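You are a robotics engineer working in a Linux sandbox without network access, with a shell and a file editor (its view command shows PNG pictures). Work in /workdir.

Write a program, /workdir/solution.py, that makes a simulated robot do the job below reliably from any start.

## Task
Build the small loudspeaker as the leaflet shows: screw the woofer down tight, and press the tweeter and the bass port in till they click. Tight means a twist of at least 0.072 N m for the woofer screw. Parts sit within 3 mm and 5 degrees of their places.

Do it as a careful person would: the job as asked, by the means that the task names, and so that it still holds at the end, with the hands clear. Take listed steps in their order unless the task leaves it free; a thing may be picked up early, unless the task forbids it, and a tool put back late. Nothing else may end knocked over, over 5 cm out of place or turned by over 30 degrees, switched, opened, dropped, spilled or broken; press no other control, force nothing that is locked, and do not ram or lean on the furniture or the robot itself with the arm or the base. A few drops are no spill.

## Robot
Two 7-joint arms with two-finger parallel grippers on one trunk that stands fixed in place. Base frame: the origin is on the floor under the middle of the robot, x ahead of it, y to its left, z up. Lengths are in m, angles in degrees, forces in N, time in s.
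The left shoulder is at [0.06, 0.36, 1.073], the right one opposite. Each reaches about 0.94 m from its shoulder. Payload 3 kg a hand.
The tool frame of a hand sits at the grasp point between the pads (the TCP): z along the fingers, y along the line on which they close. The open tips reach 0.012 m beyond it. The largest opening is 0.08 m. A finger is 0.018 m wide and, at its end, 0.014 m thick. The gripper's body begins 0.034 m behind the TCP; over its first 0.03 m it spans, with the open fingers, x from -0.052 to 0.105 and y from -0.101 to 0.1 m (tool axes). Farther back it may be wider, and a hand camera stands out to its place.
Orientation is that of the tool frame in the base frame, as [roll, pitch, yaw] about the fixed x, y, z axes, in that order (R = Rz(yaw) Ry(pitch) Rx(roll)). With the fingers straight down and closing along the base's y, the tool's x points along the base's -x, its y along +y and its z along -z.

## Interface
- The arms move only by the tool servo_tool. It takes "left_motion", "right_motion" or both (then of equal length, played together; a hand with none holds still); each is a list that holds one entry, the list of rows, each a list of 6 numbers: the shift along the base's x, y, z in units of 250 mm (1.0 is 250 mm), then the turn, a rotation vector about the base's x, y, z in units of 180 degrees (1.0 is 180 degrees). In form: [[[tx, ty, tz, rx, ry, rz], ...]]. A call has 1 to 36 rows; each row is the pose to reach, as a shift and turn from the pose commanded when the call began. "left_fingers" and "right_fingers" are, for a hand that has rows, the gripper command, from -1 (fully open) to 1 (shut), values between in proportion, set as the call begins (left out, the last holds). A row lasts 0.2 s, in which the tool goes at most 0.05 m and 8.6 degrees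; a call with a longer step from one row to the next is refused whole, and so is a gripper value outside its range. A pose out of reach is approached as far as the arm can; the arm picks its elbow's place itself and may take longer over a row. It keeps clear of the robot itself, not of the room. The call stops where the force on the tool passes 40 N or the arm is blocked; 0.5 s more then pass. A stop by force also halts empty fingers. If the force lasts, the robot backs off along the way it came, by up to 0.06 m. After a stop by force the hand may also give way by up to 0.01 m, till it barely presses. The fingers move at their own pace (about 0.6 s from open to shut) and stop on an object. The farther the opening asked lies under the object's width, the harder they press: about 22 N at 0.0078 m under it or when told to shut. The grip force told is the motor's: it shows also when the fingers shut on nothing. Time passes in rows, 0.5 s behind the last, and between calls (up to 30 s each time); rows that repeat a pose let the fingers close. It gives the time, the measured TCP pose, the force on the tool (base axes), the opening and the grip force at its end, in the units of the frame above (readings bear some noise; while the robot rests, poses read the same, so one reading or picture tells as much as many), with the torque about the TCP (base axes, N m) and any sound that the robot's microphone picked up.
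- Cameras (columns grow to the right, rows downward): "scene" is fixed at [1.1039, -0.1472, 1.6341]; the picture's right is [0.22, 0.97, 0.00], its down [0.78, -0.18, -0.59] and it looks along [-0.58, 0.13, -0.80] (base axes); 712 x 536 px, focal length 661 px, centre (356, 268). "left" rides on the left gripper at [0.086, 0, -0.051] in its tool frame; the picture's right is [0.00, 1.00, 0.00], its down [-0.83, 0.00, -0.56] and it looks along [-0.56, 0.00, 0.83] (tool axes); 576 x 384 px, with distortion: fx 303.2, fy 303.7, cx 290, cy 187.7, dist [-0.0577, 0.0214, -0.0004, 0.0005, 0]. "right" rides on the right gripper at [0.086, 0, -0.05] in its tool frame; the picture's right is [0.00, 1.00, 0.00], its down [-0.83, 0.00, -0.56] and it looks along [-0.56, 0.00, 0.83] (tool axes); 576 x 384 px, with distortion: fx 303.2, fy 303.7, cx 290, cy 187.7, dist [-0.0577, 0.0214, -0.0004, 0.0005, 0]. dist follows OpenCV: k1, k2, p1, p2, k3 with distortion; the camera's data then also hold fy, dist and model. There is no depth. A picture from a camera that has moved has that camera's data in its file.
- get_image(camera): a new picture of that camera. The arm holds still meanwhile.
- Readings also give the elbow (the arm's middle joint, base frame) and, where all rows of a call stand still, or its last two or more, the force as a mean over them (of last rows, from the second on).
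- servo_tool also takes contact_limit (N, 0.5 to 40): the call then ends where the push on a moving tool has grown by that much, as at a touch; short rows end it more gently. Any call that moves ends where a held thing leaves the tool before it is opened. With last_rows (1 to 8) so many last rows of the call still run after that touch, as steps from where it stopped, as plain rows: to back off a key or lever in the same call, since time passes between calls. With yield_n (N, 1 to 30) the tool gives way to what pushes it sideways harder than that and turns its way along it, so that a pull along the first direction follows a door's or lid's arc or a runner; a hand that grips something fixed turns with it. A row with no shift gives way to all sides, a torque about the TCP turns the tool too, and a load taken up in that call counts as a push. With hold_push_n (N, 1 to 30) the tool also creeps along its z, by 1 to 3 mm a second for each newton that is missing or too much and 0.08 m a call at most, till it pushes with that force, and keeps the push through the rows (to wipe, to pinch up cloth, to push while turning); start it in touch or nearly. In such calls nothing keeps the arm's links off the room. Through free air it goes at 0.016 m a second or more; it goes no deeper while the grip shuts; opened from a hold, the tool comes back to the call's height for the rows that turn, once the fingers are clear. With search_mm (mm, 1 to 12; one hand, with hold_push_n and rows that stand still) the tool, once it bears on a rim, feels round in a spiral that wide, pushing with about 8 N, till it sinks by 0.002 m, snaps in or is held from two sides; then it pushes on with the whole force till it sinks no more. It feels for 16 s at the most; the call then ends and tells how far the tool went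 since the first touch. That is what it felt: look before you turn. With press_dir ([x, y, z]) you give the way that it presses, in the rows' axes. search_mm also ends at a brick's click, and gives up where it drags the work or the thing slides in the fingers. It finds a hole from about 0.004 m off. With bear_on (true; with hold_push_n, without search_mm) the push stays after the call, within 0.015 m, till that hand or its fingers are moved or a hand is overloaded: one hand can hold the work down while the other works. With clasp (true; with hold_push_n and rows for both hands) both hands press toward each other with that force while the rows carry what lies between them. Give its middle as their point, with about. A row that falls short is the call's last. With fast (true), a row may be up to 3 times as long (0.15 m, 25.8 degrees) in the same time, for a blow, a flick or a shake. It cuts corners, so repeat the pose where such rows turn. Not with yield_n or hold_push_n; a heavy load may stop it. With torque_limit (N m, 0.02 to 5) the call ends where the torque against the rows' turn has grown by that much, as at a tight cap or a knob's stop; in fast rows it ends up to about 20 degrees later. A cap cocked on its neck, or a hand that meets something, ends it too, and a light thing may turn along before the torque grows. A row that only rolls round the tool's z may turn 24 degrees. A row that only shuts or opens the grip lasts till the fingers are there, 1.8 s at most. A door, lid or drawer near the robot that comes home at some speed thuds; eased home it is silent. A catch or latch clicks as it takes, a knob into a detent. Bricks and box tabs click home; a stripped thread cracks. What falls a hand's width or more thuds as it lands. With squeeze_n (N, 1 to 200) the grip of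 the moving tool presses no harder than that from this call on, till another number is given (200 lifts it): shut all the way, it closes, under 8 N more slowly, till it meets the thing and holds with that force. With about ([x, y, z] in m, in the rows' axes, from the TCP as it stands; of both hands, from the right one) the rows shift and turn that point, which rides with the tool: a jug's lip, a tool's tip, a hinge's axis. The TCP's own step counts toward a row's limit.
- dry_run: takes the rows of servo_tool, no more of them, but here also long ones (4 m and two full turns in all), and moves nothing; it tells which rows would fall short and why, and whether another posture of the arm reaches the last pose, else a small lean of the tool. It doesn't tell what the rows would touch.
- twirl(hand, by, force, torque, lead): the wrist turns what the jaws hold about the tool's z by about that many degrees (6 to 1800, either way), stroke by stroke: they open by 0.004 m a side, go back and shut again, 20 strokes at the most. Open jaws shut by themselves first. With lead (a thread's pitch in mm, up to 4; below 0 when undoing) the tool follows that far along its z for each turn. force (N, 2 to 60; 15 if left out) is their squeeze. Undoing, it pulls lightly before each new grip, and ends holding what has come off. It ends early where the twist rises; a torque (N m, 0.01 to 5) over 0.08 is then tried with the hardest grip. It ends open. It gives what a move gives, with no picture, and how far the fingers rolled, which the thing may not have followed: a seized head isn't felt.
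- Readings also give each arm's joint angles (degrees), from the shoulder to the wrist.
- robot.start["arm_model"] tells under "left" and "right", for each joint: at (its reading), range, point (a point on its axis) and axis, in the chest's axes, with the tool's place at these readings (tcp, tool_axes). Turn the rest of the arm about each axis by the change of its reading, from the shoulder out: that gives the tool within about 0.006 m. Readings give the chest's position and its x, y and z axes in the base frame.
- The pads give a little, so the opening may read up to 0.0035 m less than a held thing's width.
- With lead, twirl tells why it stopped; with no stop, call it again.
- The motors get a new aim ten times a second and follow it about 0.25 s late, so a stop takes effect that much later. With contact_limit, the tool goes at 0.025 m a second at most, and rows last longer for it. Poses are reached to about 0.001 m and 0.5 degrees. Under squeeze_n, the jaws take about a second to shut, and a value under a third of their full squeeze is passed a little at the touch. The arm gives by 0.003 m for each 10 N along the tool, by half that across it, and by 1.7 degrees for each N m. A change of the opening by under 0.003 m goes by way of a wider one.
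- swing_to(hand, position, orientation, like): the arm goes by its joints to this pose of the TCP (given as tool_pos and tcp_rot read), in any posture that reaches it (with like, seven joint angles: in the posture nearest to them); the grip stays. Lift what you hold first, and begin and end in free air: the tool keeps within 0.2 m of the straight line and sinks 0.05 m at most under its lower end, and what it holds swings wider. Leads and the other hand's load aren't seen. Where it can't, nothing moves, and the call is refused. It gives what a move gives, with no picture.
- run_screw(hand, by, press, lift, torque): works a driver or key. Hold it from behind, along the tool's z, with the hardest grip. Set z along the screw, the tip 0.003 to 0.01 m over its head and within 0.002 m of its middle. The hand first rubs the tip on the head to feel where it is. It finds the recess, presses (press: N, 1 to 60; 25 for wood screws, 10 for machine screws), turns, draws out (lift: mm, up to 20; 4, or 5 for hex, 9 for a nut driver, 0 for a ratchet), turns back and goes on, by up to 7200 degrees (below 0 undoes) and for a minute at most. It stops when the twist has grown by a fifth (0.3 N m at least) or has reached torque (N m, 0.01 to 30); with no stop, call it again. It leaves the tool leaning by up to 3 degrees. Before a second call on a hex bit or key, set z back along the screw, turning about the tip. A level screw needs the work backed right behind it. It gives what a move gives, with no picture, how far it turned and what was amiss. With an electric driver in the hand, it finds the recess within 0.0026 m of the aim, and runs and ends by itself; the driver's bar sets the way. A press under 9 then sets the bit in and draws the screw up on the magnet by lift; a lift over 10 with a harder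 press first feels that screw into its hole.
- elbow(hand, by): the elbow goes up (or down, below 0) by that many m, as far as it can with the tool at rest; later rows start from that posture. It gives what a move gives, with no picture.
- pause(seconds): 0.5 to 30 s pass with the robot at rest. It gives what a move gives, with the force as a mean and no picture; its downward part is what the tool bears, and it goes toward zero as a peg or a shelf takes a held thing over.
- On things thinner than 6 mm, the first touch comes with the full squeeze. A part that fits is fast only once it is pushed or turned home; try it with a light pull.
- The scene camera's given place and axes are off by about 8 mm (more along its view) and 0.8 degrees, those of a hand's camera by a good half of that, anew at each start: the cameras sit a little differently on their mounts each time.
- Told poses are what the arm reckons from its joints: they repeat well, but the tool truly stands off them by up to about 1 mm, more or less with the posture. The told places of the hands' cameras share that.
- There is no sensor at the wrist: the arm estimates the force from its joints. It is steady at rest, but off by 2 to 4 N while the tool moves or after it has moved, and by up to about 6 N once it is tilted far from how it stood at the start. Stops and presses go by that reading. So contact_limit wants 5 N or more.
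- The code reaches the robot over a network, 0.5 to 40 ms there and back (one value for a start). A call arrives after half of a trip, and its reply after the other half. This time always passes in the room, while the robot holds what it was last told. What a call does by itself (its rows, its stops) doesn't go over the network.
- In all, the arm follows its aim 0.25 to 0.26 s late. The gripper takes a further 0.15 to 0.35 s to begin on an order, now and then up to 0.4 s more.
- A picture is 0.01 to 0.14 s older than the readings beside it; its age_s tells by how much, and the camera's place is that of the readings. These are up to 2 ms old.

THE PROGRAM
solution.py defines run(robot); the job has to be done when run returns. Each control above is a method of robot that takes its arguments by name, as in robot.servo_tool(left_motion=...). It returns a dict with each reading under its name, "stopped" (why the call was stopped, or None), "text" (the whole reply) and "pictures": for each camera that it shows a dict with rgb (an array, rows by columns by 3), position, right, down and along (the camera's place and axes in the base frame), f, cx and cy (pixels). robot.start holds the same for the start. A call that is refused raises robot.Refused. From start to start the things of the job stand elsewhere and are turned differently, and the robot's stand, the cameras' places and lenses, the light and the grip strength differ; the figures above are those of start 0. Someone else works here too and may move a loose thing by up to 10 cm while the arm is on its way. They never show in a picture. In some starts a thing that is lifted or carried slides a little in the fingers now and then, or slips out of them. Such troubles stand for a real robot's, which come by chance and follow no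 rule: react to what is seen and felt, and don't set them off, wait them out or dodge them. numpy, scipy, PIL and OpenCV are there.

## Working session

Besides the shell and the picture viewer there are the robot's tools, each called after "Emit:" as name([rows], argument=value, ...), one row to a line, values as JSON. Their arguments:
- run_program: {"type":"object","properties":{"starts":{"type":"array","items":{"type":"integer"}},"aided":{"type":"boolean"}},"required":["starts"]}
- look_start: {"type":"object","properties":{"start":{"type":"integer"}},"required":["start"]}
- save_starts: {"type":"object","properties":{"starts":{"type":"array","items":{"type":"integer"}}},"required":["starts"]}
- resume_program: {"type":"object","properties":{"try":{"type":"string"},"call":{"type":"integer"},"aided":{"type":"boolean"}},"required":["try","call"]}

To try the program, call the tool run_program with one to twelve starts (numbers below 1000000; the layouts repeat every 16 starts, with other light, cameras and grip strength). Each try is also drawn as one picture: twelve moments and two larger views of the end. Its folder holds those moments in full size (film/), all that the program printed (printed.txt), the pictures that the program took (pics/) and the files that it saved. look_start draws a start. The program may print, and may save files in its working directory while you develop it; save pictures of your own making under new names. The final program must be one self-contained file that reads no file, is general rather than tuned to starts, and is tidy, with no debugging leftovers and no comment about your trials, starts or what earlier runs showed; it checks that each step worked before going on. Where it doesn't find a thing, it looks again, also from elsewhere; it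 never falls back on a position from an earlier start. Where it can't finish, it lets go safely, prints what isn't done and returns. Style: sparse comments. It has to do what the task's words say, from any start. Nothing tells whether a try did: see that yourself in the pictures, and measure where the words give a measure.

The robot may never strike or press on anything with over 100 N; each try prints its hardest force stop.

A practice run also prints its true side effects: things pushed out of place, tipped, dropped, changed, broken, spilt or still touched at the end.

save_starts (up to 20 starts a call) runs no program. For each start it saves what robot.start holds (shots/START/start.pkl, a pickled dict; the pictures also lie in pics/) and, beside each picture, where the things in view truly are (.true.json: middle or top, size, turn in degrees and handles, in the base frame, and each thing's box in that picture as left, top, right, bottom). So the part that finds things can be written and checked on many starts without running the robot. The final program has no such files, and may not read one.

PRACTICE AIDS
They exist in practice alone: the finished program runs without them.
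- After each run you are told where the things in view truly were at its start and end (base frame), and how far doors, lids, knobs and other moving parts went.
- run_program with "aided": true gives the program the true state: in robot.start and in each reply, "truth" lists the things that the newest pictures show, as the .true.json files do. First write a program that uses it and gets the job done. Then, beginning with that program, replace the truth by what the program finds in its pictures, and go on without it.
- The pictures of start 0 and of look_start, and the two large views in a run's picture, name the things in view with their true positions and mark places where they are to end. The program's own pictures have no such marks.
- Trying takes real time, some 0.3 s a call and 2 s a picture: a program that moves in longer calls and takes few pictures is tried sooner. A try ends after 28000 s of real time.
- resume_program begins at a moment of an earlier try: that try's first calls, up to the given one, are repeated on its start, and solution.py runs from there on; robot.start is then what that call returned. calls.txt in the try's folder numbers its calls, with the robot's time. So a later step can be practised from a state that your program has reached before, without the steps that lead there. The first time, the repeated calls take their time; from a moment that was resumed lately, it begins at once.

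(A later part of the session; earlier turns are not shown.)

```bash
cd /workdir && cat src/d1_looks.py src/d2_fitting.py
```

```text
# ---------------------------------------------------------------- what things look like

# Brightness and warmth (red less blue); metal may show as anything.
PAINTS = {'grey': (0.55, 0.05), 'black': (0.1, 0.0), 'hole': (0.1, 0.0), 'beige': (1.0, 0.15), 'yellow': (0.55, 0.75),
          'wood': (0.66, 0.44), 'walnut': (0.32, 0.25), 'red': (0.3, 0.5), 'metal': (0.6, 0.0), 'finger': (0.0, 0.0)}
COLOURS = np.array(list(PAINTS.values()))
GREY, METAL, FINGER = (list(PAINTS).index(name) for name in ('grey', 'metal', 'finger'))


def lathe(paint, *profile, at=(0, 0)):
    """The bands of a turned shape, from (radius, height) pairs in mm."""
    return [(paint, (*at, r0, z0, r1, z1 + 0.01 * (z0 == z1))) for (r0, z0), (r1, z1) in zip(profile, profile[1:])]


def bores(wall, floor, across, low, high, places):
    """Holes through a brick; one without a floor is open below."""
    return [face for at in places for face in lathe(wall, (across / 2, high), (across / 2, low), at=at)
            + (lathe(floor, (across / 2, low), (0, low), at=at) if floor else [])]


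def brick(paint, *size, at=(0, 0)):
    return [(paint, box(*size, at))]


class Look:
    """A thing's painted faces and the edges that they may show."""

    def __init__(self, spacing, *groups):
        faces = sorted(sum(groups, []), key=lambda face: isinstance(face[1], Solid))
        self.paints = np.array([list(PAINTS).index(paint) for paint, _ in faces])
        self.bands = np.array([shape for _, shape in faces if not isinstance(shape, Solid)]).reshape(-1, 6) * MM
        bricks = [shape for _, shape in faces if isinstance(shape, Solid)]
        self.middles = np.array([shape.middle for shape in bricks]).reshape(-1, 3)
        self.halves = np.array([shape.half for shape in bricks]).reshape(-1, 3)
        self.holes = self.bands[(self.bands[:, 2] == self.bands[:, 4]) & (self.bands[:, 3] > self.bands[:, 5]), :3]
        self.spacing = spacing * MM
        edges = []
        for x, y, r, z in np.unique(np.vstack([self.bands[:, :4], self.bands[:, [0, 1, 4, 5]]]), axis=0):
            if r:
                angles = np.linspace(0, 2 * np.pi, max(12, int(2 * np.pi * r / self.spacing)), endpoint=False)
                c, s = np.cos(angles), np.sin(angles)
                edges.append(np.c_[x + r * c, y + r * s, z + 0 * c, -s, c, 0 * c])
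        for middle, half in zip(self.middles, self.halves):
            edges += [self.line(middle + a * half, middle + b * half)
                      for a, b in itertools.combinations(CORNERS, 2) if a @ b == 1]
        edges = np.vstack(edges)
        self.edges = edges[np.sort(np.unique(edges[:, :3].round(4), axis=0, return_index=True)[1])]
        low, high = self.edges[:, :3].min(0), self.edges[:, :3].max(0)
        self.centre, self.radius = (low + high) / 2, length(high - low) / 2

    def line(self, a, b):
        count = int(length(b - a) / self.spacing) + 1
        points = a + np.outer(np.arange(count) + 0.5, b - a) / count
        return np.c_[points, np.tile((b - a) / length(b - a), (count, 1))]

    def contours(self, eye):
        """Points and directions of the edges, with the limbs of the round faces as seen from eye."""
        edges = [self.edges]
        for x, y, r0, z0, r1, z1 in self.bands[np.abs(self.bands[:, 5] - self.bands[:, 3]) > 1.5 * MM]:
            share = (r0 + (r1 - r0) * (eye[2] - z0) / (z1 - z0)) / np.hypot(eye[0] - x, eye[1] - y)
            for side in (-1, 1) if abs(share) < 1 else ():
                angle = np.arctan2(eye[1] - y, eye[0] - x) + side * np.arccos(share)
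                edges.append(self.line(*(np.array([x + r * np.cos(angle), y + r * np.sin(angle), z])
                                         for r, z in ((r0, z0), (r1, z1)))))
        return np.hsplit(np.vstack(edges), 2)

    def cast(self, eye, rays):
        """How far along each ray the first face lies, and which one it is."""
        x, y, r0, z0, r1, z1 = self.bands.T
        dx, dy, dz = rays.T[..., None]
        slope = (r1 - r0) / (z1 - z0)
        r = r0 + slope * (eye[2] - z0)
        a = dx ** 2 + dy ** 2 - (slope * dz) ** 2
        b = (eye[0] - x) * dx + (eye[1] - y) * dy - r * slope * dz
        with np.errstate(all='ignore'):
            root = np.sqrt(b * b - a * ((eye[0] - x) ** 2 + (eye[1] - y) ** 2 - r * r))
            both = np.array([root - b, -root - b]) / a
            z = eye[2] + both * dz
            bands = np.where((both > 0) & ((z - z0) * (z - z1) <= 0), both, np.inf).min(0)
            middle, half = (self.middles - eye) / rays[:, None], np.abs(self.halves / rays[:, None])
            enter, leave = (middle - half).max(2), (middle + half).min(2)
        solid = (enter < leave) & (enter > 0)
        for x, y, r in self.holes:
            solid &= np.hypot(eye[0] + enter * dx - x, eye[1] + enter * dy - y) > r
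        depths = np.c_[bands, np.where(solid, enter, np.inf)]
        return depths.min(1), depths.argmin(1)


SQUARE = grid((-1, 1), (-1, 1))
LOOKS = {
    'cabinet': Look(3, brick('walnut', 110, 200, 0, 88), brick('grey', 110, 200, 88, 99.99),
                    brick('beige', 110, 200, 99.99, 100), bores('grey', 'hole', 52.2, 88, 100, [(0, 0)]),
                    bores('grey', 'hole', 30.3, 88, 100, [(0, 67.5)]), bores('grey', 'hole', 26.3, 88, 100, [(0, -67.5)]),
                    bores('hole', 'hole', 5, 88, 100, SQUARE * 31)),
    'woofer': Look(2.5, lathe('grey', (0, 0), (22, 0), (22, 16)), lathe('black', (22, 16), (25, 34)),
                   brick('black', 74, 74, 34, 37), bores('black', None, 6, 34, 37, SQUARE * 31),
                   lathe('black', (29, 37), (29, 45), (26.5, 46.5), (22.5, 44)), lathe('yellow', (22.5, 44), (8, 37.8)),
                   lathe('black', (8, 37.8), (6.5, 40.2), (3.5, 42), (0, 42.7))),
    'tweeter': Look(2, lathe('grey', (0, 0), (14.8, 0), (14.8, 15.2)),
                    lathe('black', (14.8, 15.2), (21, 15.2), (21, 25), (19.7, 25.7), (10, 19.4)),
                    lathe('grey', (10, 19.4), (7.8, 22.5), (4, 24.5), (0, 25.3))),
    'port': Look(2, lathe('black', (0, 0), (12.6, 0), (12.6, 60.2), (17.9, 60.2), (17.9, 65), (0, 65))),
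    'screw': Look(0.8, lathe('metal', (0, 0), (2.4, 0), (2.4, 16), (4.25, 16), (4.25, 19.1), (3.6, 20), (2.6, 20), (0, 18))),
    'driver': Look(2.5, lathe('metal', (0, 0), (2.9, 5), (2.9, 92.5)), lathe('black', (2.9, 92.5), (14, 92.5), (14, 115.5)),
                   brick('yellow', 41.6, 31, 115.5, 217.5), brick('yellow', 31, 41.6, 115.5, 217.5),
                   *[lathe('yellow', (0, 116), (5.3, 116), (5.3, 217), (0, 217), at=at) for at in SQUARE * 15.5],
                   brick('black', 41.62, 26.4, 125.4, 190.3), brick('red', 7.5, 18, 99.3, 107.3, at=(0, -22))),
    'stand': Look(3, brick('wood', 105, 70, 0, 70), bores('hole', 'hole', 10, 60, 70, [(0, 0)])),
    'block': Look(3, brick('wood', 144, 36, 0, 24), bores('hole', 'hole', 4.7, 14, 24, grid((-54, -18, 18, 54), (0,)))),
    'hand driver': Look(3, lathe('yellow', (0, 0), (9, 1), (14, 8), (16, 18)),
                        lathe('black', (16, 18), (16, 45), (11, 78)), lathe('yellow', (11, 78), (12, 98), (3, 103)),
                        lathe('metal', (2.5, 103), (2.5, 195), (0, 204))),
    'rack': Look(4, brick('wood', 116, 208, 0, 27)),
    'leaflet': Look(6, brick('beige', 426, 308, 0, 2, at=(0, 158))),
    'finger': Look(9, brick('finger', 20, 16, -10, 13, at=(0, 7.5)), brick('finger', 23, 26, -45, -6, at=(0, 18))),
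}


# ---------------------------------------------------------------- fitting models to pictures

REACH = np.arange(-12, 13)
SURE, LIKELY = 0.45, 0.28


class View:
    """A picture of a hand's camera; mount is the shared estimate of how that camera sits off its told place."""

    def __init__(self, picture, mount, fingers):
        self.mount, self.fingers = mount, fingers
        self.told = np.array(picture['position'], float)
        self.told_axes = Rotation.from_matrix(np.array([picture[key] for key in ('right', 'down', 'along')]).T)
        self.focal = np.array([picture['f'], picture.get('fy', picture['f'])])
        self.centre = np.array([picture['cx'], picture['cy']])
        self.lens = picture.get('dist', np.zeros(5))
        self.rgb = cv2.GaussianBlur(picture['rgb'].astype(np.float32), (0, 0), 0.7)
        self.grey = self.rgb.mean(2)
        self.size = np.array(self.grey.shape[::-1])
        self.level = cv2.GaussianBlur(self.grey, (0, 0), 4) + 10
        self.slopes = np.dstack([cv2.Scharr(channel, -1, *way) / 32 for way in ((1, 0), (0, 1))
                                 for channel in (self.grey, self.rgb[..., 0] - self.rgb[..., 2])])
        speck = cv2.cornerMinEigenVal(np.log(self.grey + 10), 5)
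        self.tones = np.dstack([np.log(self.grey + 10), (self.rgb[..., 0] - self.rgb[..., 2]) / (self.grey + 20), np.sqrt(speck.clip(0))])
        self.settle()

    def settle(self):
        self.eye = self.told + self.told_axes.apply(self.mount[:3])
        self.axes = (self.told_axes * Rotation.from_rotvec(self.mount[3:])).as_matrix()

    def pixels(self, points):
        x, y, z = np.moveaxis((points - self.eye) @ self.axes, -1, 0)
        x, y = x / z.clip(MM), y / z.clip(MM)
        r = np.minimum(x * x + y * y, 4)
        k1, k2, p1, p2, k3 = self.lens
        scale = 1 + r * (k1 + r * (k2 + r * k3)) + 2 * p1 * y + 2 * p2 * x
        return np.stack([x * scale + p2 * r, y * scale + p1 * r], -1) * self.focal + self.centre

    def shows(self, pixels, margin=3):
        return ((pixels > margin) & (pixels < self.size - 1 - margin)).all(-1)

    def mask(self, things):
        """Nil where the things or the fingers show, one elsewhere."""
        mask = np.ones(self.grey.shape, np.float32)
        for thing in things + self.fingers:
            for solid in SOLIDS[thing.kind]:
                points = thing.world(solid.surface())
                points = points[((points - self.eye) @ self.axes)[:, 2] > 0.25 * length(points - self.eye)]
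                if len(points):
                    cv2.fillConvexPoly(mask, cv2.convexHull(np.int32(self.pixels(points).round())), 0)
        return cv2.erode(mask, np.ones((7, 7)))

    def cast(self, things, rays):
        """Depth, paint and a number for the face that each ray meets first."""
        depths, paints, faces = np.full(len(rays), np.inf), np.full(len(rays), GREY), np.full(len(rays), -1)
        for number, thing in enumerate(things + self.fingers):
            look = LOOKS[thing.kind]
            to = thing.world(look.centre) - self.eye
            near = np.flatnonzero(to @ to - (rays @ to) ** 2 < look.radius ** 2)
            if len(near):
                depth, face = look.cast((self.eye - thing.p) @ thing.R, rays[near] @ thing.R)
                first = depth < depths[near]
                near, face = near[first], face[first]
                depths[near], paints[near], faces[near] = depth[first], look.paints[face], face + 100 * number
        return depths, paints, faces


def sample(image, pixels):
    return cv2.remap(image, pixels.astype(np.float32), None, cv2.INTER_LINEAR)


class Edges:
    """The edges that a thing should show in a view, among other things."""

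    def __init__(self, view, thing, others, every=1):
        points, ways = LOOKS[thing.kind].contours((view.eye - thing.p) @ thing.R)
        points, ways = thing.world(points[::every]), ways[::every] @ thing.R.T
        keep = view.shows(view.pixels(points))
        points, ways = points[keep], ways[keep]
        far = length(points - view.eye)
        rays = (points - view.eye) / far[:, None]
        aside = np.cross(ways, rays)
        aside /= length(aside)[:, None]
        depths, paints, faces = (part.reshape(2, -1) for part in view.cast(
            [thing, *others], np.vstack([rays - 4e-4 * aside, rays + 4e-4 * aside])))
        metal = (paints == METAL).any(0)
        contrast = (COLOURS[paints[1]] - COLOURS[paints[0]]) * [1, 1.5]
        keep = (np.where(metal, faces[0] != faces[1], length(contrast) > 0.2) & (paints != FINGER).all(0)
                & (np.abs(depths.min(0) - far) < 4 * MM))
        self.view, self.points, self.metal = view, points[keep], metal[keep]
        self.contrast = contrast[keep] / length(contrast[keep])[:, None].clip(1e-9)
        self.at = view.pixels(self.points)
        self.rates = (view.pixels(self.points[:, None] + 1e-5 * np.eye(3)) - self.at[:, None]) / 1e-5
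        across = np.einsum('nk,nkj->nj', ways[keep], self.rates)[:, ::-1] * [1, -1]
        sign = np.sign(np.einsum('nk,nkj,nj->n', aside[keep], self.rates, across))
        self.across = across * (sign / length(across))[:, None]

    def __len__(self):
        return len(self.points)

    def answers(self, pixels):
        """How clearly the picture shows each edge at some pixels (edges, pixels, 2)."""
        slopes = sample(self.view.slopes, pixels) / sample(self.view.level, self.at[:, None]).clip(10)[..., None]
        u, v = self.across.T[..., None, None].astype(np.float32)
        across, along = slopes[..., :2] * u + slopes[..., 2:] * v, slopes[..., :2] * v - slopes[..., 2:] * u
        contrast = np.where(self.metal[:, None], [1, 0], self.contrast)[:, None]
        across, along = (across * contrast).sum(2), (along * contrast).sum(2)
        return np.where(self.metal[:, None], np.abs(across), across) - 0.7 * np.abs(along)

    def peaks(self):
        """Where (px) and how clearly the picture has edges like these nearby."""
        answers = self.answers(self.at[:, None] + REACH[:, None] * self.across[:, None])
        before, at, after = answers[:, :-2], answers[:, 1:-1], answers[:, 2:]
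        peak = (at > before) & (at >= after)
        return REACH[1:-1] + peak * 0.5 * (after - before) / (2 * at - before - after).clip(1e-9), peak * clearness(at)

    def pulls(self, p, R):
        """Pixels that the edges move for a shift along and a turn about the axes of a frame, and for a swelling."""
        pull = np.einsum('nkj,nj->nk', self.rates, self.across)
        return np.c_[pull @ R, np.cross(self.points - p, pull) @ R, ((self.points - p) * pull).sum(1)]


def clearness(answers):
    square = answers.clip(0) ** 2
    return square / (square + 0.04 ** 2)


def settle(pulls, offsets, strengths, spread, start, widths):
    """The change that best lays edges on their peaks, given its expected spread round start; and each edge's match."""
    change = np.zeros(len(spread))
    scaled = pulls * spread
    for width in widths:
        shares = strengths * np.exp(-0.5 * ((offsets - (pulls @ change)[:, None]) / width) ** 2)
        shares /= shares.sum(1, keepdims=True) + 0.1
        weights = 0.2 / max(width, 1) ** 2
        change = start + spread * np.linalg.solve(
            scaled.T @ (scaled * shares.sum(1)[:, None]) * weights + np.eye(len(spread)),
            scaled.T @ (shares * (offsets - (pulls @ start)[:, None])).sum(1) * weights)
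    return change, (strengths * np.exp(-0.5 * (offsets - (pulls @ change)[:, None]) ** 2)).max(1)


def nudged(thing, change, p, R):
    spin = Rotation.from_rotvec(R @ change[3:]).as_matrix()
    return Thing(thing.kind, p + R @ change[:3] + spin @ (thing.p - p), spin @ thing.R)


def spread_of(*mm_and_degrees):
    return np.array(mm_and_degrees) * np.repeat([MM, np.pi / 180], 3)


def refine(thing, views, others, spread, frame=None, width=3):
    """The pose near a thing's that fits the views best, and the share of its edges that show there.

    Its size is left a little free, since the model's own errors would else be taken for distance."""
    look = LOOKS[thing.kind]
    p, R = frame or (thing.world(look.centre), np.eye(3))
    total = np.zeros(6)
    for widths in (np.geomspace(width, 1.2, 8), np.geomspace(1.5, 0.8, 4)):
        edges = [each for each in (Edges(view, nudged(thing, total, p, R), others) for view in views) if len(each)]
        if not edges:
            return 0.0, thing
        offsets, strengths = np.concatenate([each.peaks() for each in edges], 1)
        change, match = settle(np.vstack([each.pulls(p + R @ total[:3], R) for each in edges]), offsets, strengths,
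                               np.r_[spread, 0.4 * MM / look.radius], np.r_[-total, 0], widths)
        total += change[:6]
    return match.sum() / (len(match) + 10), nudged(thing, total, p, R)


def slide(thing, views, others, changes, frame=None, every=1):
    """The best of some small changes of a thing's pose, and the share of its edges that show there."""
    p, R = frame or (thing.p, np.eye(3))
    total, count = np.zeros(len(changes)), 10
    for view in views:
        edges = Edges(view, thing, others, every)
        if len(edges):
            moves = np.concatenate([np.tile(R.T, (len(edges), 1, 1)), np.cross(R.T, (edges.points - p)[:, None])], 1)
            total += clearness(edges.answers(edges.at[:, None] + changes @ (moves @ edges.rates))).sum(0)
            count += len(edges)
    return total.max() / count, nudged(thing, changes[total.argmax()], p, R)


def changes_of(x=(0,), y=(0,), z=(0,), roll=(0,), pitch=(0,)):
    return spread_of(1, 1, 1, 1, 1, 1) * grid(x, y, z, roll, pitch, (0,))


def span(reach, step=1.0):
    return np.arange(-round(reach / step), round(reach / step) + 1) * step


def best(fits, margin=0.0):
    """The best of some (share, thing) pairs; the first has a lead."""
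    fits = list(fits)
    return fits[np.argmax([share + margin * (i == 0) for i, (share, _) in enumerate(fits)])]


def track(thing, views, others, spread, changes, frame=None):
    """Fits a thing where it is expected, or after one of the changes if that is clearly better."""
    starts = thing, slide(thing, views, others, changes, frame, 1 + len(LOOKS[thing.kind].edges) // 300)[1]
    return best([refine(start, views, others, spread, frame) for start in starts], 0.06)


def calibrated(cabinet, views, others, reach):
    """Fits the cameras' mounts together with the cabinet, which it returns; views may be off by reach (mm)."""
    mounts = list({id(view.mount): view.mount for view in views}.values())
    spread = np.concatenate([spread_of(20, 20, 0, 0, 0, 5)] + [spread_of(4, 4, 8, 0.5, 0.5, 0.5)] * len(mounts))
    start = -np.concatenate([np.zeros(6), *mounts])
    shifts = changes_of(span(reach, reach / 4), span(reach, reach / 4), span(reach, reach / 2))
    rows, misses = [np.eye(len(spread))], [np.zeros(len(spread))]
    for view in views:
        seen = slide(cabinet, [view], others, shifts, every=3)[1]
        share, seen = refine(seen, [view], others, spread_of(5, 5, 5, 0.5, 0.5, 2))
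        if share > 0.45:
            edges = Edges(view, seen, others)
            miss = ((edges.at - view.pixels(cabinet.world((edges.points - seen.p) @ seen.R))) * edges.across).sum(1)
            pulls = np.hstack([edges.pulls(cabinet.p, np.eye(3))[:, :6]]
                              + [-edges.pulls(view.eye, view.axes)[:, :6] * (view.mount is mount) for mount in mounts])
            rows.append(0.15 * pulls * spread)
            misses.append(0.15 * (miss - pulls @ start))
    change = start + spread * np.linalg.lstsq(np.vstack(rows), np.concatenate(misses), rcond=None)[0]
    for mount, step in zip(mounts, change[6:].reshape(-1, 6)):
        mount += step
    for view in views:
        view.settle()
    return nudged(cabinet, change[:6], cabinet.p, np.eye(3))
```

```bash
cd /workdir && cat src/d3_search.py src/d4_bench.py
```

```text
# ---------------------------------------------------------------- searching the table

CELL = 2 * MM
FIELD = np.stack(np.meshgrid(np.arange(0.24, 1.06, CELL), np.arange(-0.3, 0.6, CELL), indexing='ij'), -1)
TONES = np.c_[np.log(COLOURS[:, 0] + 0.05), 2 * COLOURS[:, 1] / (COLOURS[:, 0] + 0.1)]


@dataclass
class Rest:
    """A way to lie still: the height (mm) that shows best from above, the turn after which it looks the same,
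    its tilt and its spin about its own axis."""
    height: float
    period: float = 360
    tilt: float = 0
    spin: float = 0


RESTS = {
    'cabinet': [Rest(100, 180)], 'leaflet': [Rest(0, 360, 60, 90)], 'stand': [Rest(70, 180)], 'rack': [Rest(27, 180)],
    'block': [Rest(24, 180), Rest(36, 180, 90, 90)], 'hand driver': [Rest(22, 360, 90)],
    'driver': [Rest(42, 360, 90, spin) for spin in (0, 180, -90)],
    'woofer': [Rest(38, 90), Rest(35, 360, 66), Rest(14, 90, 180)],
    'port': [Rest(60, 1), Rest(22, 360, 85), Rest(30, 1, 180)],
    'tweeter': [Rest(22, 1), Rest(24, 360, 68), Rest(14, 1, 180)],
    'screw': [Rest(18, 1), Rest(4, 360, 83), Rest(4, 1, 180)],
}


def overhead(views, masks, height):
    """The views' mean tones on a level plane, against the table's and without what the masks hide; and where seen."""
    points = np.dstack([FIELD, np.full(FIELD.shape[:2], height)])
    total, count = 0, 0
    for view, mask in zip(views, masks):
        pixels = view.pixels(points)
        free = sample(mask, pixels)[..., None] * view.shows(pixels)[..., None]
        total, count = total + free * sample(view.tones, pixels), count + free
    tones = (total / count.clip(0.5))[count[..., 0] >= count.max() / 3]
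    table = np.median(tones[tones[:, 1] <= np.percentile(tones[:, 1], 30)], 0)
    return np.float32((total - table * count) / (count + 0.3)), count[..., 0] > 0.5


def table_top(views, things):
    """Two opposite corners of the table, as far as it shows bare."""
    picture, seen = overhead(views, [view.mask(things) for view in views], TABLE)
    bright, warm, speck = np.moveaxis(picture, -1, 0)
    bare = seen & (np.abs(bright) < 0.3) & (np.abs(warm) < 0.04) & (speck < 0.003)
    points = FIELD[cv2.morphologyEx(np.uint8(bare), cv2.MORPH_OPEN, np.ones((7, 7))) > 0]
    if len(points) < 3000:
        raise Trouble('the table is not in sight')
    return np.percentile(points, [0.1, 99.9], axis=0)


def contrasts(tones):
    return np.tanh((tones - cv2.GaussianBlur(tones, (0, 0), 4)) * np.float32([5, 8]))


def from_above(thing, height):
    """Contrasts of a thing seen from above, round its centre, as far as they lie near a height."""
    look = LOOKS[thing.kind]
    steps = span(look.radius + 6 * CELL, CELL)
    eye = thing.world(look.centre) + UP * 5
    depths, faces = look.cast((eye - thing.p) @ thing.R, (grid(steps, steps, (-5,)) + 1e-7) @ thing.R)
    hit = np.isfinite(depths).reshape(len(steps), -1)
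    tones = (TONES[look.paints[faces]] - TONES[GREY]).reshape(*hit.shape, 2) * hit[..., None]
    sharp = np.abs(eye[2] - 5 * depths - height).reshape(hit.shape) < 0.04
    return contrasts(np.float32(tones)) * cv2.dilate(np.uint8(sharp), np.ones((11, 11)))[..., None]


def summits(score, count):
    tops = np.argwhere((score >= cv2.dilate(score, np.ones((13, 13)))) & (score > 0))
    return [tuple(top) for top in tops[np.argsort(-score[tuple(tops.T)])[:count]]]


def seeds(kind, rest, views, masks, level, region, count):
    """Poses in a region of the field where it looks most like a thing at rest on a level."""
    model = Thing(kind, np.zeros(3), turn(0, rest.tilt) @ turn(rest.spin))
    model.p[2] = level - model.world(LOOKS[kind].edges[:, :3])[:, 2].min() * (kind != 'leaflet')
    template = from_above(model, level + rest.height * MM)
    picture = overhead(views, masks, level + rest.height * MM)[0]
    size = len(template)
    yaws = np.arange(0, rest.period, min(15, 900 / size))
    if kind == 'screw':
        scores = (cv2.GaussianBlur(picture[..., 2], (0, 0), 1) - 1.5 * cv2.GaussianBlur(picture[..., 2], (0, 0), 9))[None]
    else:
        picture = contrasts(picture[..., :2])
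        turned = [cv2.warpAffine(template, cv2.getRotationMatrix2D((size // 2,) * 2, yaw, 1), (size, size)) for yaw in yaws]
        scores = np.array([sum(cv2.filter2D(picture[..., i], -1, each[..., i], borderType=cv2.BORDER_CONSTANT)
                               for i in (0, 1)) for each in turned])
    for top in summits(scores.max(0) * region, count):
        R = turn(yaws[scores[:, top[0], top[1]].argmax()])
        yield model.carried(np.r_[FIELD[top], 0] - R @ model.world(LOOKS[kind].centre) * [1, 1, 0], R)


def spun(thing, angle):
    return nudged(thing, spread_of(0, 0, 0, 0, 0, angle), thing.world(LOOKS[thing.kind].centre), np.eye(3))


def near(thing, views, others, reach, angles=(0,)):
    """The best fit within reach (mm) of a thing that rests, turned by one of the angles: (share, thing)."""
    steps = span(reach, max(1, reach / 10))
    every = 1 + len(LOOKS[thing.kind].edges) // 150
    thing = best(slide(spun(thing, angle), views, others, changes_of(steps, steps), every=every) for angle in angles)[1]
    fit = refine(thing, views, others, spread_of(3, 3, 0, 0, 0, 5))
    if thing.kind in GRIPS and thing.tilt > 20:
        fit = best([fit, refine(fit[1], views, others, spread_of(3, 3, 3, 8, 8, 8), width=5)], 0.06)
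    return fit


def search(kind, views, known, level, region, count=1):
    """The best fits of so many things of a kind, in whichever way they rest."""
    masks = [view.mask([thing for thing in known if thing.bounds()[1][2] > level + MM]) for view in views]
    radius = LOOKS[kind].radius
    fits = []
    for rest in RESTS[kind]:
        angles = (-3, 0, 3) if rest.period > 1 else (0,)
        if rest.tilt and rest.period > 1 and radius < 0.06:
            angles = range(0, 360, 15)
        reach = 40 if kind == 'leaflet' else 10 if rest.tilt else 6
        fits += [near(seed, views, known, reach, angles)
                 for seed in seeds(kind, rest, views, masks, level, region, 2 + 3 * count)]
        fits.sort(key=lambda fit: 0.05 * (fit[1].tilt > 20) - fit[0])
        centres = [thing.world(LOOKS[kind].centre) for _, thing in fits]
        fits = [fit for i, fit in enumerate(fits) if all(length(centres[i] - other) > radius for other in centres[:i])]
        if sum(share > SURE for share, _ in fits) >= count:
            break
    return fits[:count]


# ---------------------------------------------------------------- the map of the table

@dataclass(frozen=True)
class Seat:
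    """A part's place in the cabinet (mm): its foot when home, how much higher it first rests, and the hole's mouth."""
    kind: str
    foot: tuple
    proud: float
    mouth: float

    def at(self, height):
        return np.array([*self.foot[:2], height]) * MM


WOOFER = Seat('woofer', (0, 0, 66), 0, 100)
SCREWS = [Seat('screw', (x, y, 87), 5, 103) for x, y in ((-31, -31), (31, 31), (-31, 31), (31, -31))]
TWEETER = Seat('tweeter', (0, 67.5, 85), 1, 100)
PORT = Seat('port', (0, -67.5, 40), 1, 100)
SEATS = [WOOFER, *SCREWS, TWEETER, PORT]
HOLSTER = np.array([0, 0, 6]) * MM


class Bench:
    def __init__(self):
        self.things = []
        self.filled, self.fast = set(), set()
        self.table = Thing('table', np.array([1.02, 0, TABLE]))
        self.corners = None
        self.doubts = []

    def all(self, kind):
        return [thing for thing in self.things if thing.kind == kind]

    def one(self, kind):
        if not self.all(kind):
            raise Trouble('the %s is not in sight' % kind)
        return self.all(kind)[0]

    def rider(self, seat):
        cabinet = self.one('cabinet')
        return Thing(seat.kind, cabinet.world(seat.at(seat.foot[2] + seat.proud * (seat not in self.fast))), cabinet.R)

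    def obstacles(self, *without):
        """All but the table; the parts in the cabinet go with it."""
        seats = [seat for seat in SEATS if seat in self.filled and self.one('cabinet') not in without]
        return [thing for thing in self.things if thing not in without] + [
            self.rider(seat) for seat in seats if seat not in without]

    def others(self, *without):
        """What may hide a thing or show behind it."""
        seats = [seat for seat in SEATS if seat in self.filled and seat not in without]
        return [thing for thing in self.things if thing.kind in LOOKS and thing not in without] + [
            self.rider(seat) for seat in seats]

    def holstered(self):
        return any(driver.tilt < 20 for driver in self.all('driver'))

    def room(self, points):
        """How far the points keep inside the part of the table that is in use."""
        outlines = np.vstack([thing.outline()[:, :2] for thing in self.things if thing.kind != 'wall'])
        hull = cv2.convexHull(np.float32(outlines))
        return min(min(cv2.pointPolygonTest(hull, tuple(point), True) for point in points[:, :2]) + 0.025,
                   (points[:, :2] - self.corners[0]).min(), (self.corners[1] - points[:, :2]).min())

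    def find_cabinet(self, views):
        share, cabinet = best(search('cabinet', views, [], TABLE, 1) or [(0, None)])
        if share < LIKELY:
            raise Trouble('the cabinet is not in sight')
        ways = [refine(spun(cabinet, angle), views, [], spread_of(3, 3, 3, 0, 0, 2)) for angle in (0, 180)]
        if self.filled:
            ways = [(thing.R[:, 0] @ self.one('cabinet').R[:, 0], thing) for _, thing in ways]
        cabinet = best(ways)[1]
        return replace(cabinet, p=np.r_[cabinet.p[:2], TABLE])

    def map(self, views, held):
        """Finds everything anew; held lists the kinds that are in a hand."""
        before = self.things
        self.things, self.doubts = [self.find_cabinet(views)], []
        self.add('leaflet', views, before)
        self.corners = table_top(views, self.others())
        for kind in ('stand', 'driver', 'rack', 'block', 'hand driver', 'woofer', 'port', 'tweeter', 'screw'):
            seats = [seat for seat in SEATS if seat.kind == kind]
            count = max(len(seats), 1) - held.count(kind)
            for seat in seats:
                count -= count > 0 and self.add_seated(seat, views)
            if kind == 'driver' and count:
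                count -= self.add_holstered(views)
            if count > 0:
                self.add(kind, views, before, count)
        back = max([0.44] + [thing.bounds()[1][1] - 0.17 for thing in self.all('leaflet')])
        self.things.append(Thing('wall', np.array([0, back + 0.07, TABLE])))

    def add(self, kind, views, before, count=1):
        cabinet = self.one('cabinet')
        points = np.dstack([FIELD, np.full(FIELD.shape[:2], TABLE + 0.01)]).reshape(-1, 3)
        inside = (cabinet.distance(points) < 0).reshape(FIELD.shape[:2])
        region = ~inside
        if kind != 'leaflet':
            region &= ((FIELD > self.corners[0] - 0.005) & (FIELD < self.corners[1])).all(-1)
        if kind in GRIPS:
            region &= length(FIELD - cabinet.p[:2]) < 0.4
        fits = search(kind, views, self.others(), TABLE, region, count)
        least = SURE if kind in ('woofer', 'port', 'tweeter') else LIKELY
        if kind in GRIPS and sum(share > least for share, _ in fits) < count:
            fits += search(kind, views, self.others(), TABLE + 0.1, inside, count)
        fits = sorted(fits, key=lambda fit: -fit[0])[:count]
        found = [thing for share, thing in fits if share > least]
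        self.things += found or [thing for thing in before if thing.kind == kind and kind not in GRIPS]
        self.doubts += [thing for share, thing in fits if kind in GRIPS and (share < SURE - 0.05 or thing.tilt > 20)]

    def add_holstered(self, views):
        stand = self.one('stand')
        share, driver = near(Thing('driver', stand.world(HOLSTER), stand.R), views, self.others(), 3, range(0, 360, 15))
        if share > LIKELY:
            self.things.append(driver)
        return share > LIKELY

    def add_seated(self, seat, views):
        """Tells whether a part is at a seat; one that sits askew counts as loose."""
        if seat not in self.fast:
            self.filled.discard(seat)
            if seat.kind == 'screw' and WOOFER not in self.filled:
                return False
            share, part, off = self.in_seat(seat, views)
            if share < (LIKELY + 0.05 if seat.kind == 'screw' else SURE):
                return False
            if off:
                self.things.append(part)
            else:
                self.filled.add(seat)
        return True

    def in_seat(self, seat, views):
        """How well a part shows at a seat, where it is, and whether that is off its place."""
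        rider, others = self.rider(seat), self.others(seat)
        angles = (0, *span(42, 6)) if seat is WOOFER else (0,)
        start = best([slide(spun(rider, angle), views, others, changes_of(z=span(1)), every=2) for angle in angles], 0.05)[1]
        share, part = track(start, views, others, spread_of(0.7, 0.7, 1, 1, 1, 2), changes_of(z=range(-5, 10)))
        shift = (part.p - rider.p) / MM
        turned = seat is WOOFER and abs(part.within(rider.p, rider.R).yaw) > 2.5
        return share, part, length(shift[:2]) > 3 or shift[2] > 3 or turned

    def locate(self, view, thing):
        """Brings a thing's place up to date from one view."""
        share, seen = track(thing, [view], self.others(thing), spread_of(1.5, 1.5, 0, 0, 0, 2), changes_of(span(7), span(7)))
        if share < (LIKELY if thing.kind == 'screw' else LIKELY + 0.07):
            raise Trouble('the %s is not where it was seen' % thing.kind)
        thing.p, thing.R = seen.p, seen.R
```

```bash
cd /workdir && cat dev/vis.py dev/cal.py dev/s6.py dev/fake.py dev/harness.py; ls runs | tail -20; ls runs/035_start28 | head -20
```

```text
import sys; sys.path.insert(0,'/workdir/dev')
from tw import *; import cv2,os; from pv import tile
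S=load_src()
np.set_printoptions(precision=2,suppress=True,linewidth=170)
MID={'cabinet':.05,'woofer':.023,'tweeter':.0125,'port':.0325,'screw':.01,'stand':.035,'block':.012,'hand driver':.015,'leaflet':.133,'driver':.153,'rack':.013}
KIND['valve rack']='rack'
def pk(run,n): return pickle.load(open('/workdir/runs/%s/p%03d.pkl'%(run,n),'rb'))
def count(run): return len(glob.glob('/workdir/runs/%s/p*.pkl'%run))
def tool(d):
    L=d['last']; s=d['side']; return np.array(L[s+'_tool_pos']),S.Rotation.from_euler('xyz',L[s+'_tcp_rot'],degrees=True).as_matrix(),L[s+'_grip_width']
def view(d,mounts):
    p,R,w=tool(d)
    F=[S.Thing('finger',p+R[:,1]*s*w/2,R*[s,s,1]) for s in(-1,1)]
    return S.View(d['pic'],mounts[d['side']],F)
def true_things(d):
    out=[]
    for t in d['last']['truth']:
        k=KIND.get(t['name'])
        if not k: continue
        p=np.array(t['centre'])-S.UP*MID[k]; R=S.turn(t['yaw'])
        if abs(p[2]-.73)<.0011: p[2]=.73
        if k=='driver':
            sh=[x for x in d['last']['truth'] if x['name'].endswith('shaft')]
            if sh: p=np.array(sh[0]['pivot'])
        if k=='hand driver': p=p-R[:,0]*0.102+S.UP*.0155; R=R@S.turn(0,90)
        if k=='leaflet': p=p-R[:,1]*0.0965; R=R@S.turn(0,0,60)
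        th=S.Thing(k,p,R); th.true_tilt=t.get('tilt',0); out.append(th)
    return out
def overlay(v,things,sel=None,k=2,crop=None,gain=1,raw=None):
    im=cv2.resize(np.clip((v.rgb if raw is None else raw)[...,::-1]*gain,0,255).astype(np.uint8),None,fx=k,fy=k,interpolation=cv2.INTER_CUBIC); A=[]
    for t in sel or things:
        e=S.Edges(v,t,[o for o in things if o is not t])
        if not len(e): continue
        o,s=e.peaks(); m=(s*np.exp(-.5*o**2)).max(1); A.append(e.at)
        for u,x in zip(e.at,m): cv2.circle(im,tuple(int(c) for c in np.round((u+.5)*k-.5)),1 if k>1.5 else 0,(0,255,0) if x>.4 else (0,0,255),-1)
    if crop:
        A=A or [v.pixels(sel[0].p[None])]
        A=np.vstack(A); c=((A.min(0)+A.max(0))/2*k).astype(int); im=cv2.copyMakeBorder(im,crop,crop,crop,crop,0); im=im[c[1]+crop//2:c[1]+crop*3//2,c[0]+crop//2:c[0]+crop*3//2]
    return np.ascontiguousarray(im[::-1,::-1])
from vis import *
runs=sorted(os.path.basename(r) for r in glob.glob('/workdir/runs/0[23][0-9]_start*') if count(os.path.basename(r))>=17 and os.path.basename(r)>='034')
out={}
for run in runs:
    M={'left':np.zeros(6),'right':np.zeros(6)}; D=[pk(run,n) for n in range(1,18)]; V=[view(d,M) for d in D]
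    T=[]
    for d in D:
        for t in true_things(d):
            if not any(o.kind==t.kind and S.length(o.p-t.p)<.01 for o in T): T.append(t)
    cab=[t for t in T if t.kind=='cabinet'][0]; O=[t for t in T if t is not cab]; t0=time.time()
    c=S.calibrated(cab,V[:9],O,12); m1=np.concatenate([M['left'],M['right']]).copy()
    c=S.calibrated(c,V,O,6); c=S.calibrated(c,V,O,2); u=np.repeat([1000,57.3],3)
    res=[]
    for v in V[9:]:
        sc,f=S.refine(c,[v],O,S.spread_of(3,3,3,0,0,1)); res.append([*(f.p-c.p)*1000,f.yaw-c.yaw,sc])
    res=np.array(res)
    print(run,'cab',(c.p-cab.p)[:2]*1000,round(c.yaw-cab.yaw,1),'L',M['left']*u,'R',M['right']*u,'far-all',np.abs((m1-np.r_[M['left'],M['right']])*np.r_[u,u]).max().round(1),'rms',np.sqrt((res[:,:4]**2).mean(0)),'sc',res[:,4].min().round(2),round(time.time()-t0,1))
    out[run]=(M,(c.p,c.R),[(t.kind,t.p,t.R) for t in O])
pickle.dump(out,open('/workdir/dev/cal.pkl','wb'))
from vis import *
from collections import defaultdict
C=pickle.load(open('/workdir/dev/cal.pkl','rb')); G=defaultdict(list); rng=np.random.default_rng(0); ims=[]
sp=S.span
def gripped(t,v,oth,R):
    fr=(t.world(np.array(S.GRIPS[t.kind].point)/1000),R)
    a=S.refine(t,[v],oth,S.spread_of(.6,.4,.1,3 if t.kind=='screw' else .7,1,2),fr,3)
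    return a[1],a[0],0
def carried(t,v,oth,R):
    fr=(t.world(np.array(S.GRIPS[t.kind].point)/1000),R)
    deg=np.degrees(.0006/max(S.length(fr[0]-t.p),.02))
    a=S.refine(t,[v],oth,S.spread_of(*map(float,sys.argv[1:7])),fr,3)
    t=S.slide(t,[v],oth,S.changes_of(z=np.arange(-2,6),roll=sp(4*deg,deg),pitch=sp(max(6*deg,4),deg)),fr,2)[1]
    b=S.refine(t,[v],oth,S.spread_of(.2,.3,.7,1,2,1),fr,2)
    a=b if b[0]>a[0]+.06 else a
    return a[1],a[0],a is b
for run in C:
    M,c,O=C[run]; H=None
    for n in range(18,count(run)+1):
        d=pk(run,n)
        if 'locate_held' not in d['tag'] and not d['tag'].startswith('take<'): continue
        v=view(d,M); T=true_things(d); p,R,w=tool(d); h=d['held'][d['side']=='left']
        g=S.Thing(*h).carried(p,R)
        c=[t for t in T if t.kind==g.kind]
        if not c or g.kind=='cabinet': H=None; continue
        t=min(c,key=lambda t:S.length(t.p-g.p)); oth=[o for o in T if o is not t]
        mid=np.array([0,0,MID[g.kind] if g.kind!='driver' else 0]); RY=S.turn(S.Rotation.from_matrix(R@S.DOWN).as_euler('ZYX',degrees=True)[0])
        if d['tag'].startswith('take<'):
            g.p=g.p+R[:,0]*rng.uniform(-1,1)/1000
            f,sh,k=gripped(g,v,oth,R); H=f.within(p,R); IM=(v,oth,f,sh); G['grip '+g.kind].append([sh,0,*((f.world(mid)-t.p-mid)@RY*1000),f.tilt-t.true_tilt,H.world(np.array(S.GRIPS[t.kind].point)/1000)[1]*1000]); continue
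        if H is None: continue
        g=H.carried(p,R)
        base=[o for o in oth if o.kind==('stand' if d['tag'].endswith('aim<drive_screws') else 'cabinet')][0]
        sc,b=S.near(base,[v],[o for o in oth if o is not base]+[g],4)
        f,sh,k=carried(g,v,oth,R); H=f.within(p,R)
        tc=t.p+mid
        e=((f.world(mid)-tc)-(b.p-base.p))@RY*1000
        G[g.kind].append([sh,sc,*e,f.tilt-t.true_tilt,(f.yaw-t.yaw-b.yaw+base.yaw+45)%90-45,k])
        if sh<.35 or sc<.35 or np.abs(e[:2]).max()>1.8: 
            print(run,n,g.kind,round(sh,2),round(sc,2),e,round(f.tilt,1),t.true_tilt,'grip',round(IM[3],2),S.Rotation.from_matrix(R@S.DOWN).as_euler('ZYX',degrees=True))
            if g.kind=='screw':
                for vv,oo,ff in (IM[:3],(v,oth,f)): ims.append(overlay(vv,oo+[ff],[ff],k=2.5,crop=220,gain=1.2))
for k,x in G.items(): x=np.array(x); print(k,len(x),'share',np.percentile(x[:,0],[0,10,50]),'err mean',x[:,2:].mean(0),'sd',x[:,2:].std(0))

# kinematic stand-in for the robot: checks planning only
import sys,traceback; sys.path.insert(0,'/workdir/dev')
from tw import *
S=load_src('a','b','c','e'); Rot=S.Rotation
class Eyes:
    def __init__(s,job): s.job=job
    def find_cabinet(s,arm): s.job.things=[t for t in W if t.kind=='cabinet']
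    def map_things(s): s.job.things=list(W)
    def __getattr__(s,n): return lambda *a,**k: None
S.Eyes=Eyes
class Fake:
    def __init__(s,n):
        s.start=pickle.load(open(f'/workdir/shots/{n}/start.pkl','rb')); s.n=0; s.worst={}
    def get_image(s,camera): return {'pictures':{camera:None}}
    def swing_to(s,hand,**k):
        arm=getattr(s.job,hand); q=np.radians([0,-10,0,110,0,80,0]); q,ok=arm.chain.solve(arm.pose[None],q,arm.pose); return {hand+'_joint angles':np.degrees(q[0])}
    def servo_tool(s,**kw):
        s.n+=1; side='left' if 'left_motion' in kw else 'right'; arm=getattr(s.job,side)
        p0=arm.pose; q=arm.joints; last=p0; out={'stopped':None,'text':'snap'}
        for row in np.array(kw[side+'_motion'][0]):
            R=Rot.from_rotvec(row[3:]*np.pi).as_matrix()@S.axes(p0); pose=arm.unwound(np.r_[p0[:3]+row[:3]*.25,Rot.from_matrix(R@S.DOWN).as_euler('ZYX',degrees=True)])
            assert np.linalg.norm(pose[:3]-last[:3])<=0.05 and np.degrees(Rot.from_matrix(R@S.axes(last).T).magnitude())<=8.6
            if np.abs(pose-last).max()>1e-6:
                qq,ok=arm.chain.solve(pose[None],q,last); q=qq[0]
                if not ok[0]: s.worst[sys._getframe(3).f_code.co_name]=(side,pose.round(2).tolist())
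            last=pose
        out[side+'_tool_pos']=last[:3]; out[side+'_tcp_rot']=Rot.from_matrix(S.axes(last)).as_euler('xyz',degrees=True); out[side+'_joint angles']=np.degrees(q)
        if side+'_fingers' in kw:
            w=(1-kw[side+'_fingers'])*0.04
            if w==0:
                f=sys._getframe(3); w=S.GRIPS[f.f_locals['thing'].kind].width/1000; print(side[0]+':'+f.f_locals['thing'].kind,last[3:].round().astype(int).tolist(),end=' ')
            out[side+'_grip_width']=w; out[side+'_grasp_force']=20
        return out
for n in map(int,sys.argv[1:]) if len(sys.argv)>1 else range(16):
    W=world(S,n)
    for t in W:
        if t.kind=='wall': t.p[1]=max(t.p[1],0.51)
    r=Fake(n); r.job=S.Job(r); t0=time.time(); r.job.drive=lambda arm,hole,j=r.job: j.travel(arm,S.shifted(j.way_to_place(arm,j.one('cabinet').world([*S.SCREW_HOLES[hole],.112]),range(0,360,15))[0],S.UP*0.014))
    print('\n==',n,end=' ')
    try: r.job.build()
    except S.Trouble as e: print('TROUBLE',e,[f.name for f in traceback.extract_tb(e.__traceback__)][2:])
    print('calls',r.n,'time',round(time.time()-t0),r.worst,flush=True)


import pickle, sys, traceback
class Recorder:
    def __init__(s,robot): s._r=robot; s.start=robot.start; s.Refused=robot.Refused; s.n=0; s.k=0; s.job=None
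    def __getattr__(s,name):
        f=getattr(s._r,name)
        def call(**kw):
            o=f(**kw); s.k+=1
            fr=sys._getframe(1); names=[]
            while fr and fr.f_code.co_name!='run': names.append(fr.f_code.co_name); fr=fr.f_back
            tag='<'.join(n for n in names if n not in('servo','picture','build'))
            extra=[x[:110] for x in o['text'].split('\n') if x.startswith(('heard','stopped','row','left hand','right hand')) or 'short' in x]
            side=kw.get('hand') or ('left' if 'left_motion' in kw else 'right')
            if name=='get_image':
                s.n+=1; j=s.job
                pickle.dump({'pic':o['pictures'][kw['camera']],'side':kw['camera'],'tag':tag,'call':s.k,'last':{k:v for k,v in {**j.readings,**o}.items() if k not in('pictures','arm_model')},
                    'things':[(t.kind,t.p,t.R) for t in j.things],'held':[(a.held.kind,a.held.p,a.held.R) if a.held else None for a in j.arms],'state':(set(j.filled),set(j.tight),set(j.fitted))},open('p%03d.pkl'%s.n,'wb'))
                LOG.write('%d pic %d %s %s\n'%(s.k,s.n,kw['camera'],tag))
            else: LOG.write('%d t%s %s %s %s %s w%s F%s q%s %s\n'%(s.k,o['t'],side[0],tag,o[side+'_tool_pos'],o[side+'_tcp_rot'],o[side+'_grip_width'],o[side+'_wrist_force'],[round(x) for x in o[side+'_joint angles']],extra or ''))
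            if extra and 'as much as was asked' not in ' '.join(extra) and extra!=['heard: snap']: print('  call',s.k,tag[:30],[x[:70] for x in extra])
            LOG.flush()
            return o
        return call
def run(robot):
    global LOG
    LOG=open('log.txt','w'); rec=Recorder(robot); job=rec.job=Job(rec)
    try: job.build()
    except Trouble as e:
        print('TROUBLE',e,'call',rec.k); print([f.name for f in traceback.extract_tb(e.__traceback__)][2:])
        rec.get_image(camera='scene')
029_start0
030_start1
030_start2
030_start3
030_start4
031_start1
032_start1
033_start1
034_start10
034_start5
034_start6
034_start7
034_start8
034_start9
035_start27
035_start28
035_start29
035_start30
035_start31
035_start37
calls.txt
film
film.png
log.txt
p001.pkl
p002.pkl
p003.pkl
p004.pkl
p005.pkl
p006.pkl
p007.pkl
p008.pkl
p009.pkl
p010.pkl
p011.pkl
p012.pkl
p013.pkl
p014.pkl
p015.pkl
p016.pkl
```

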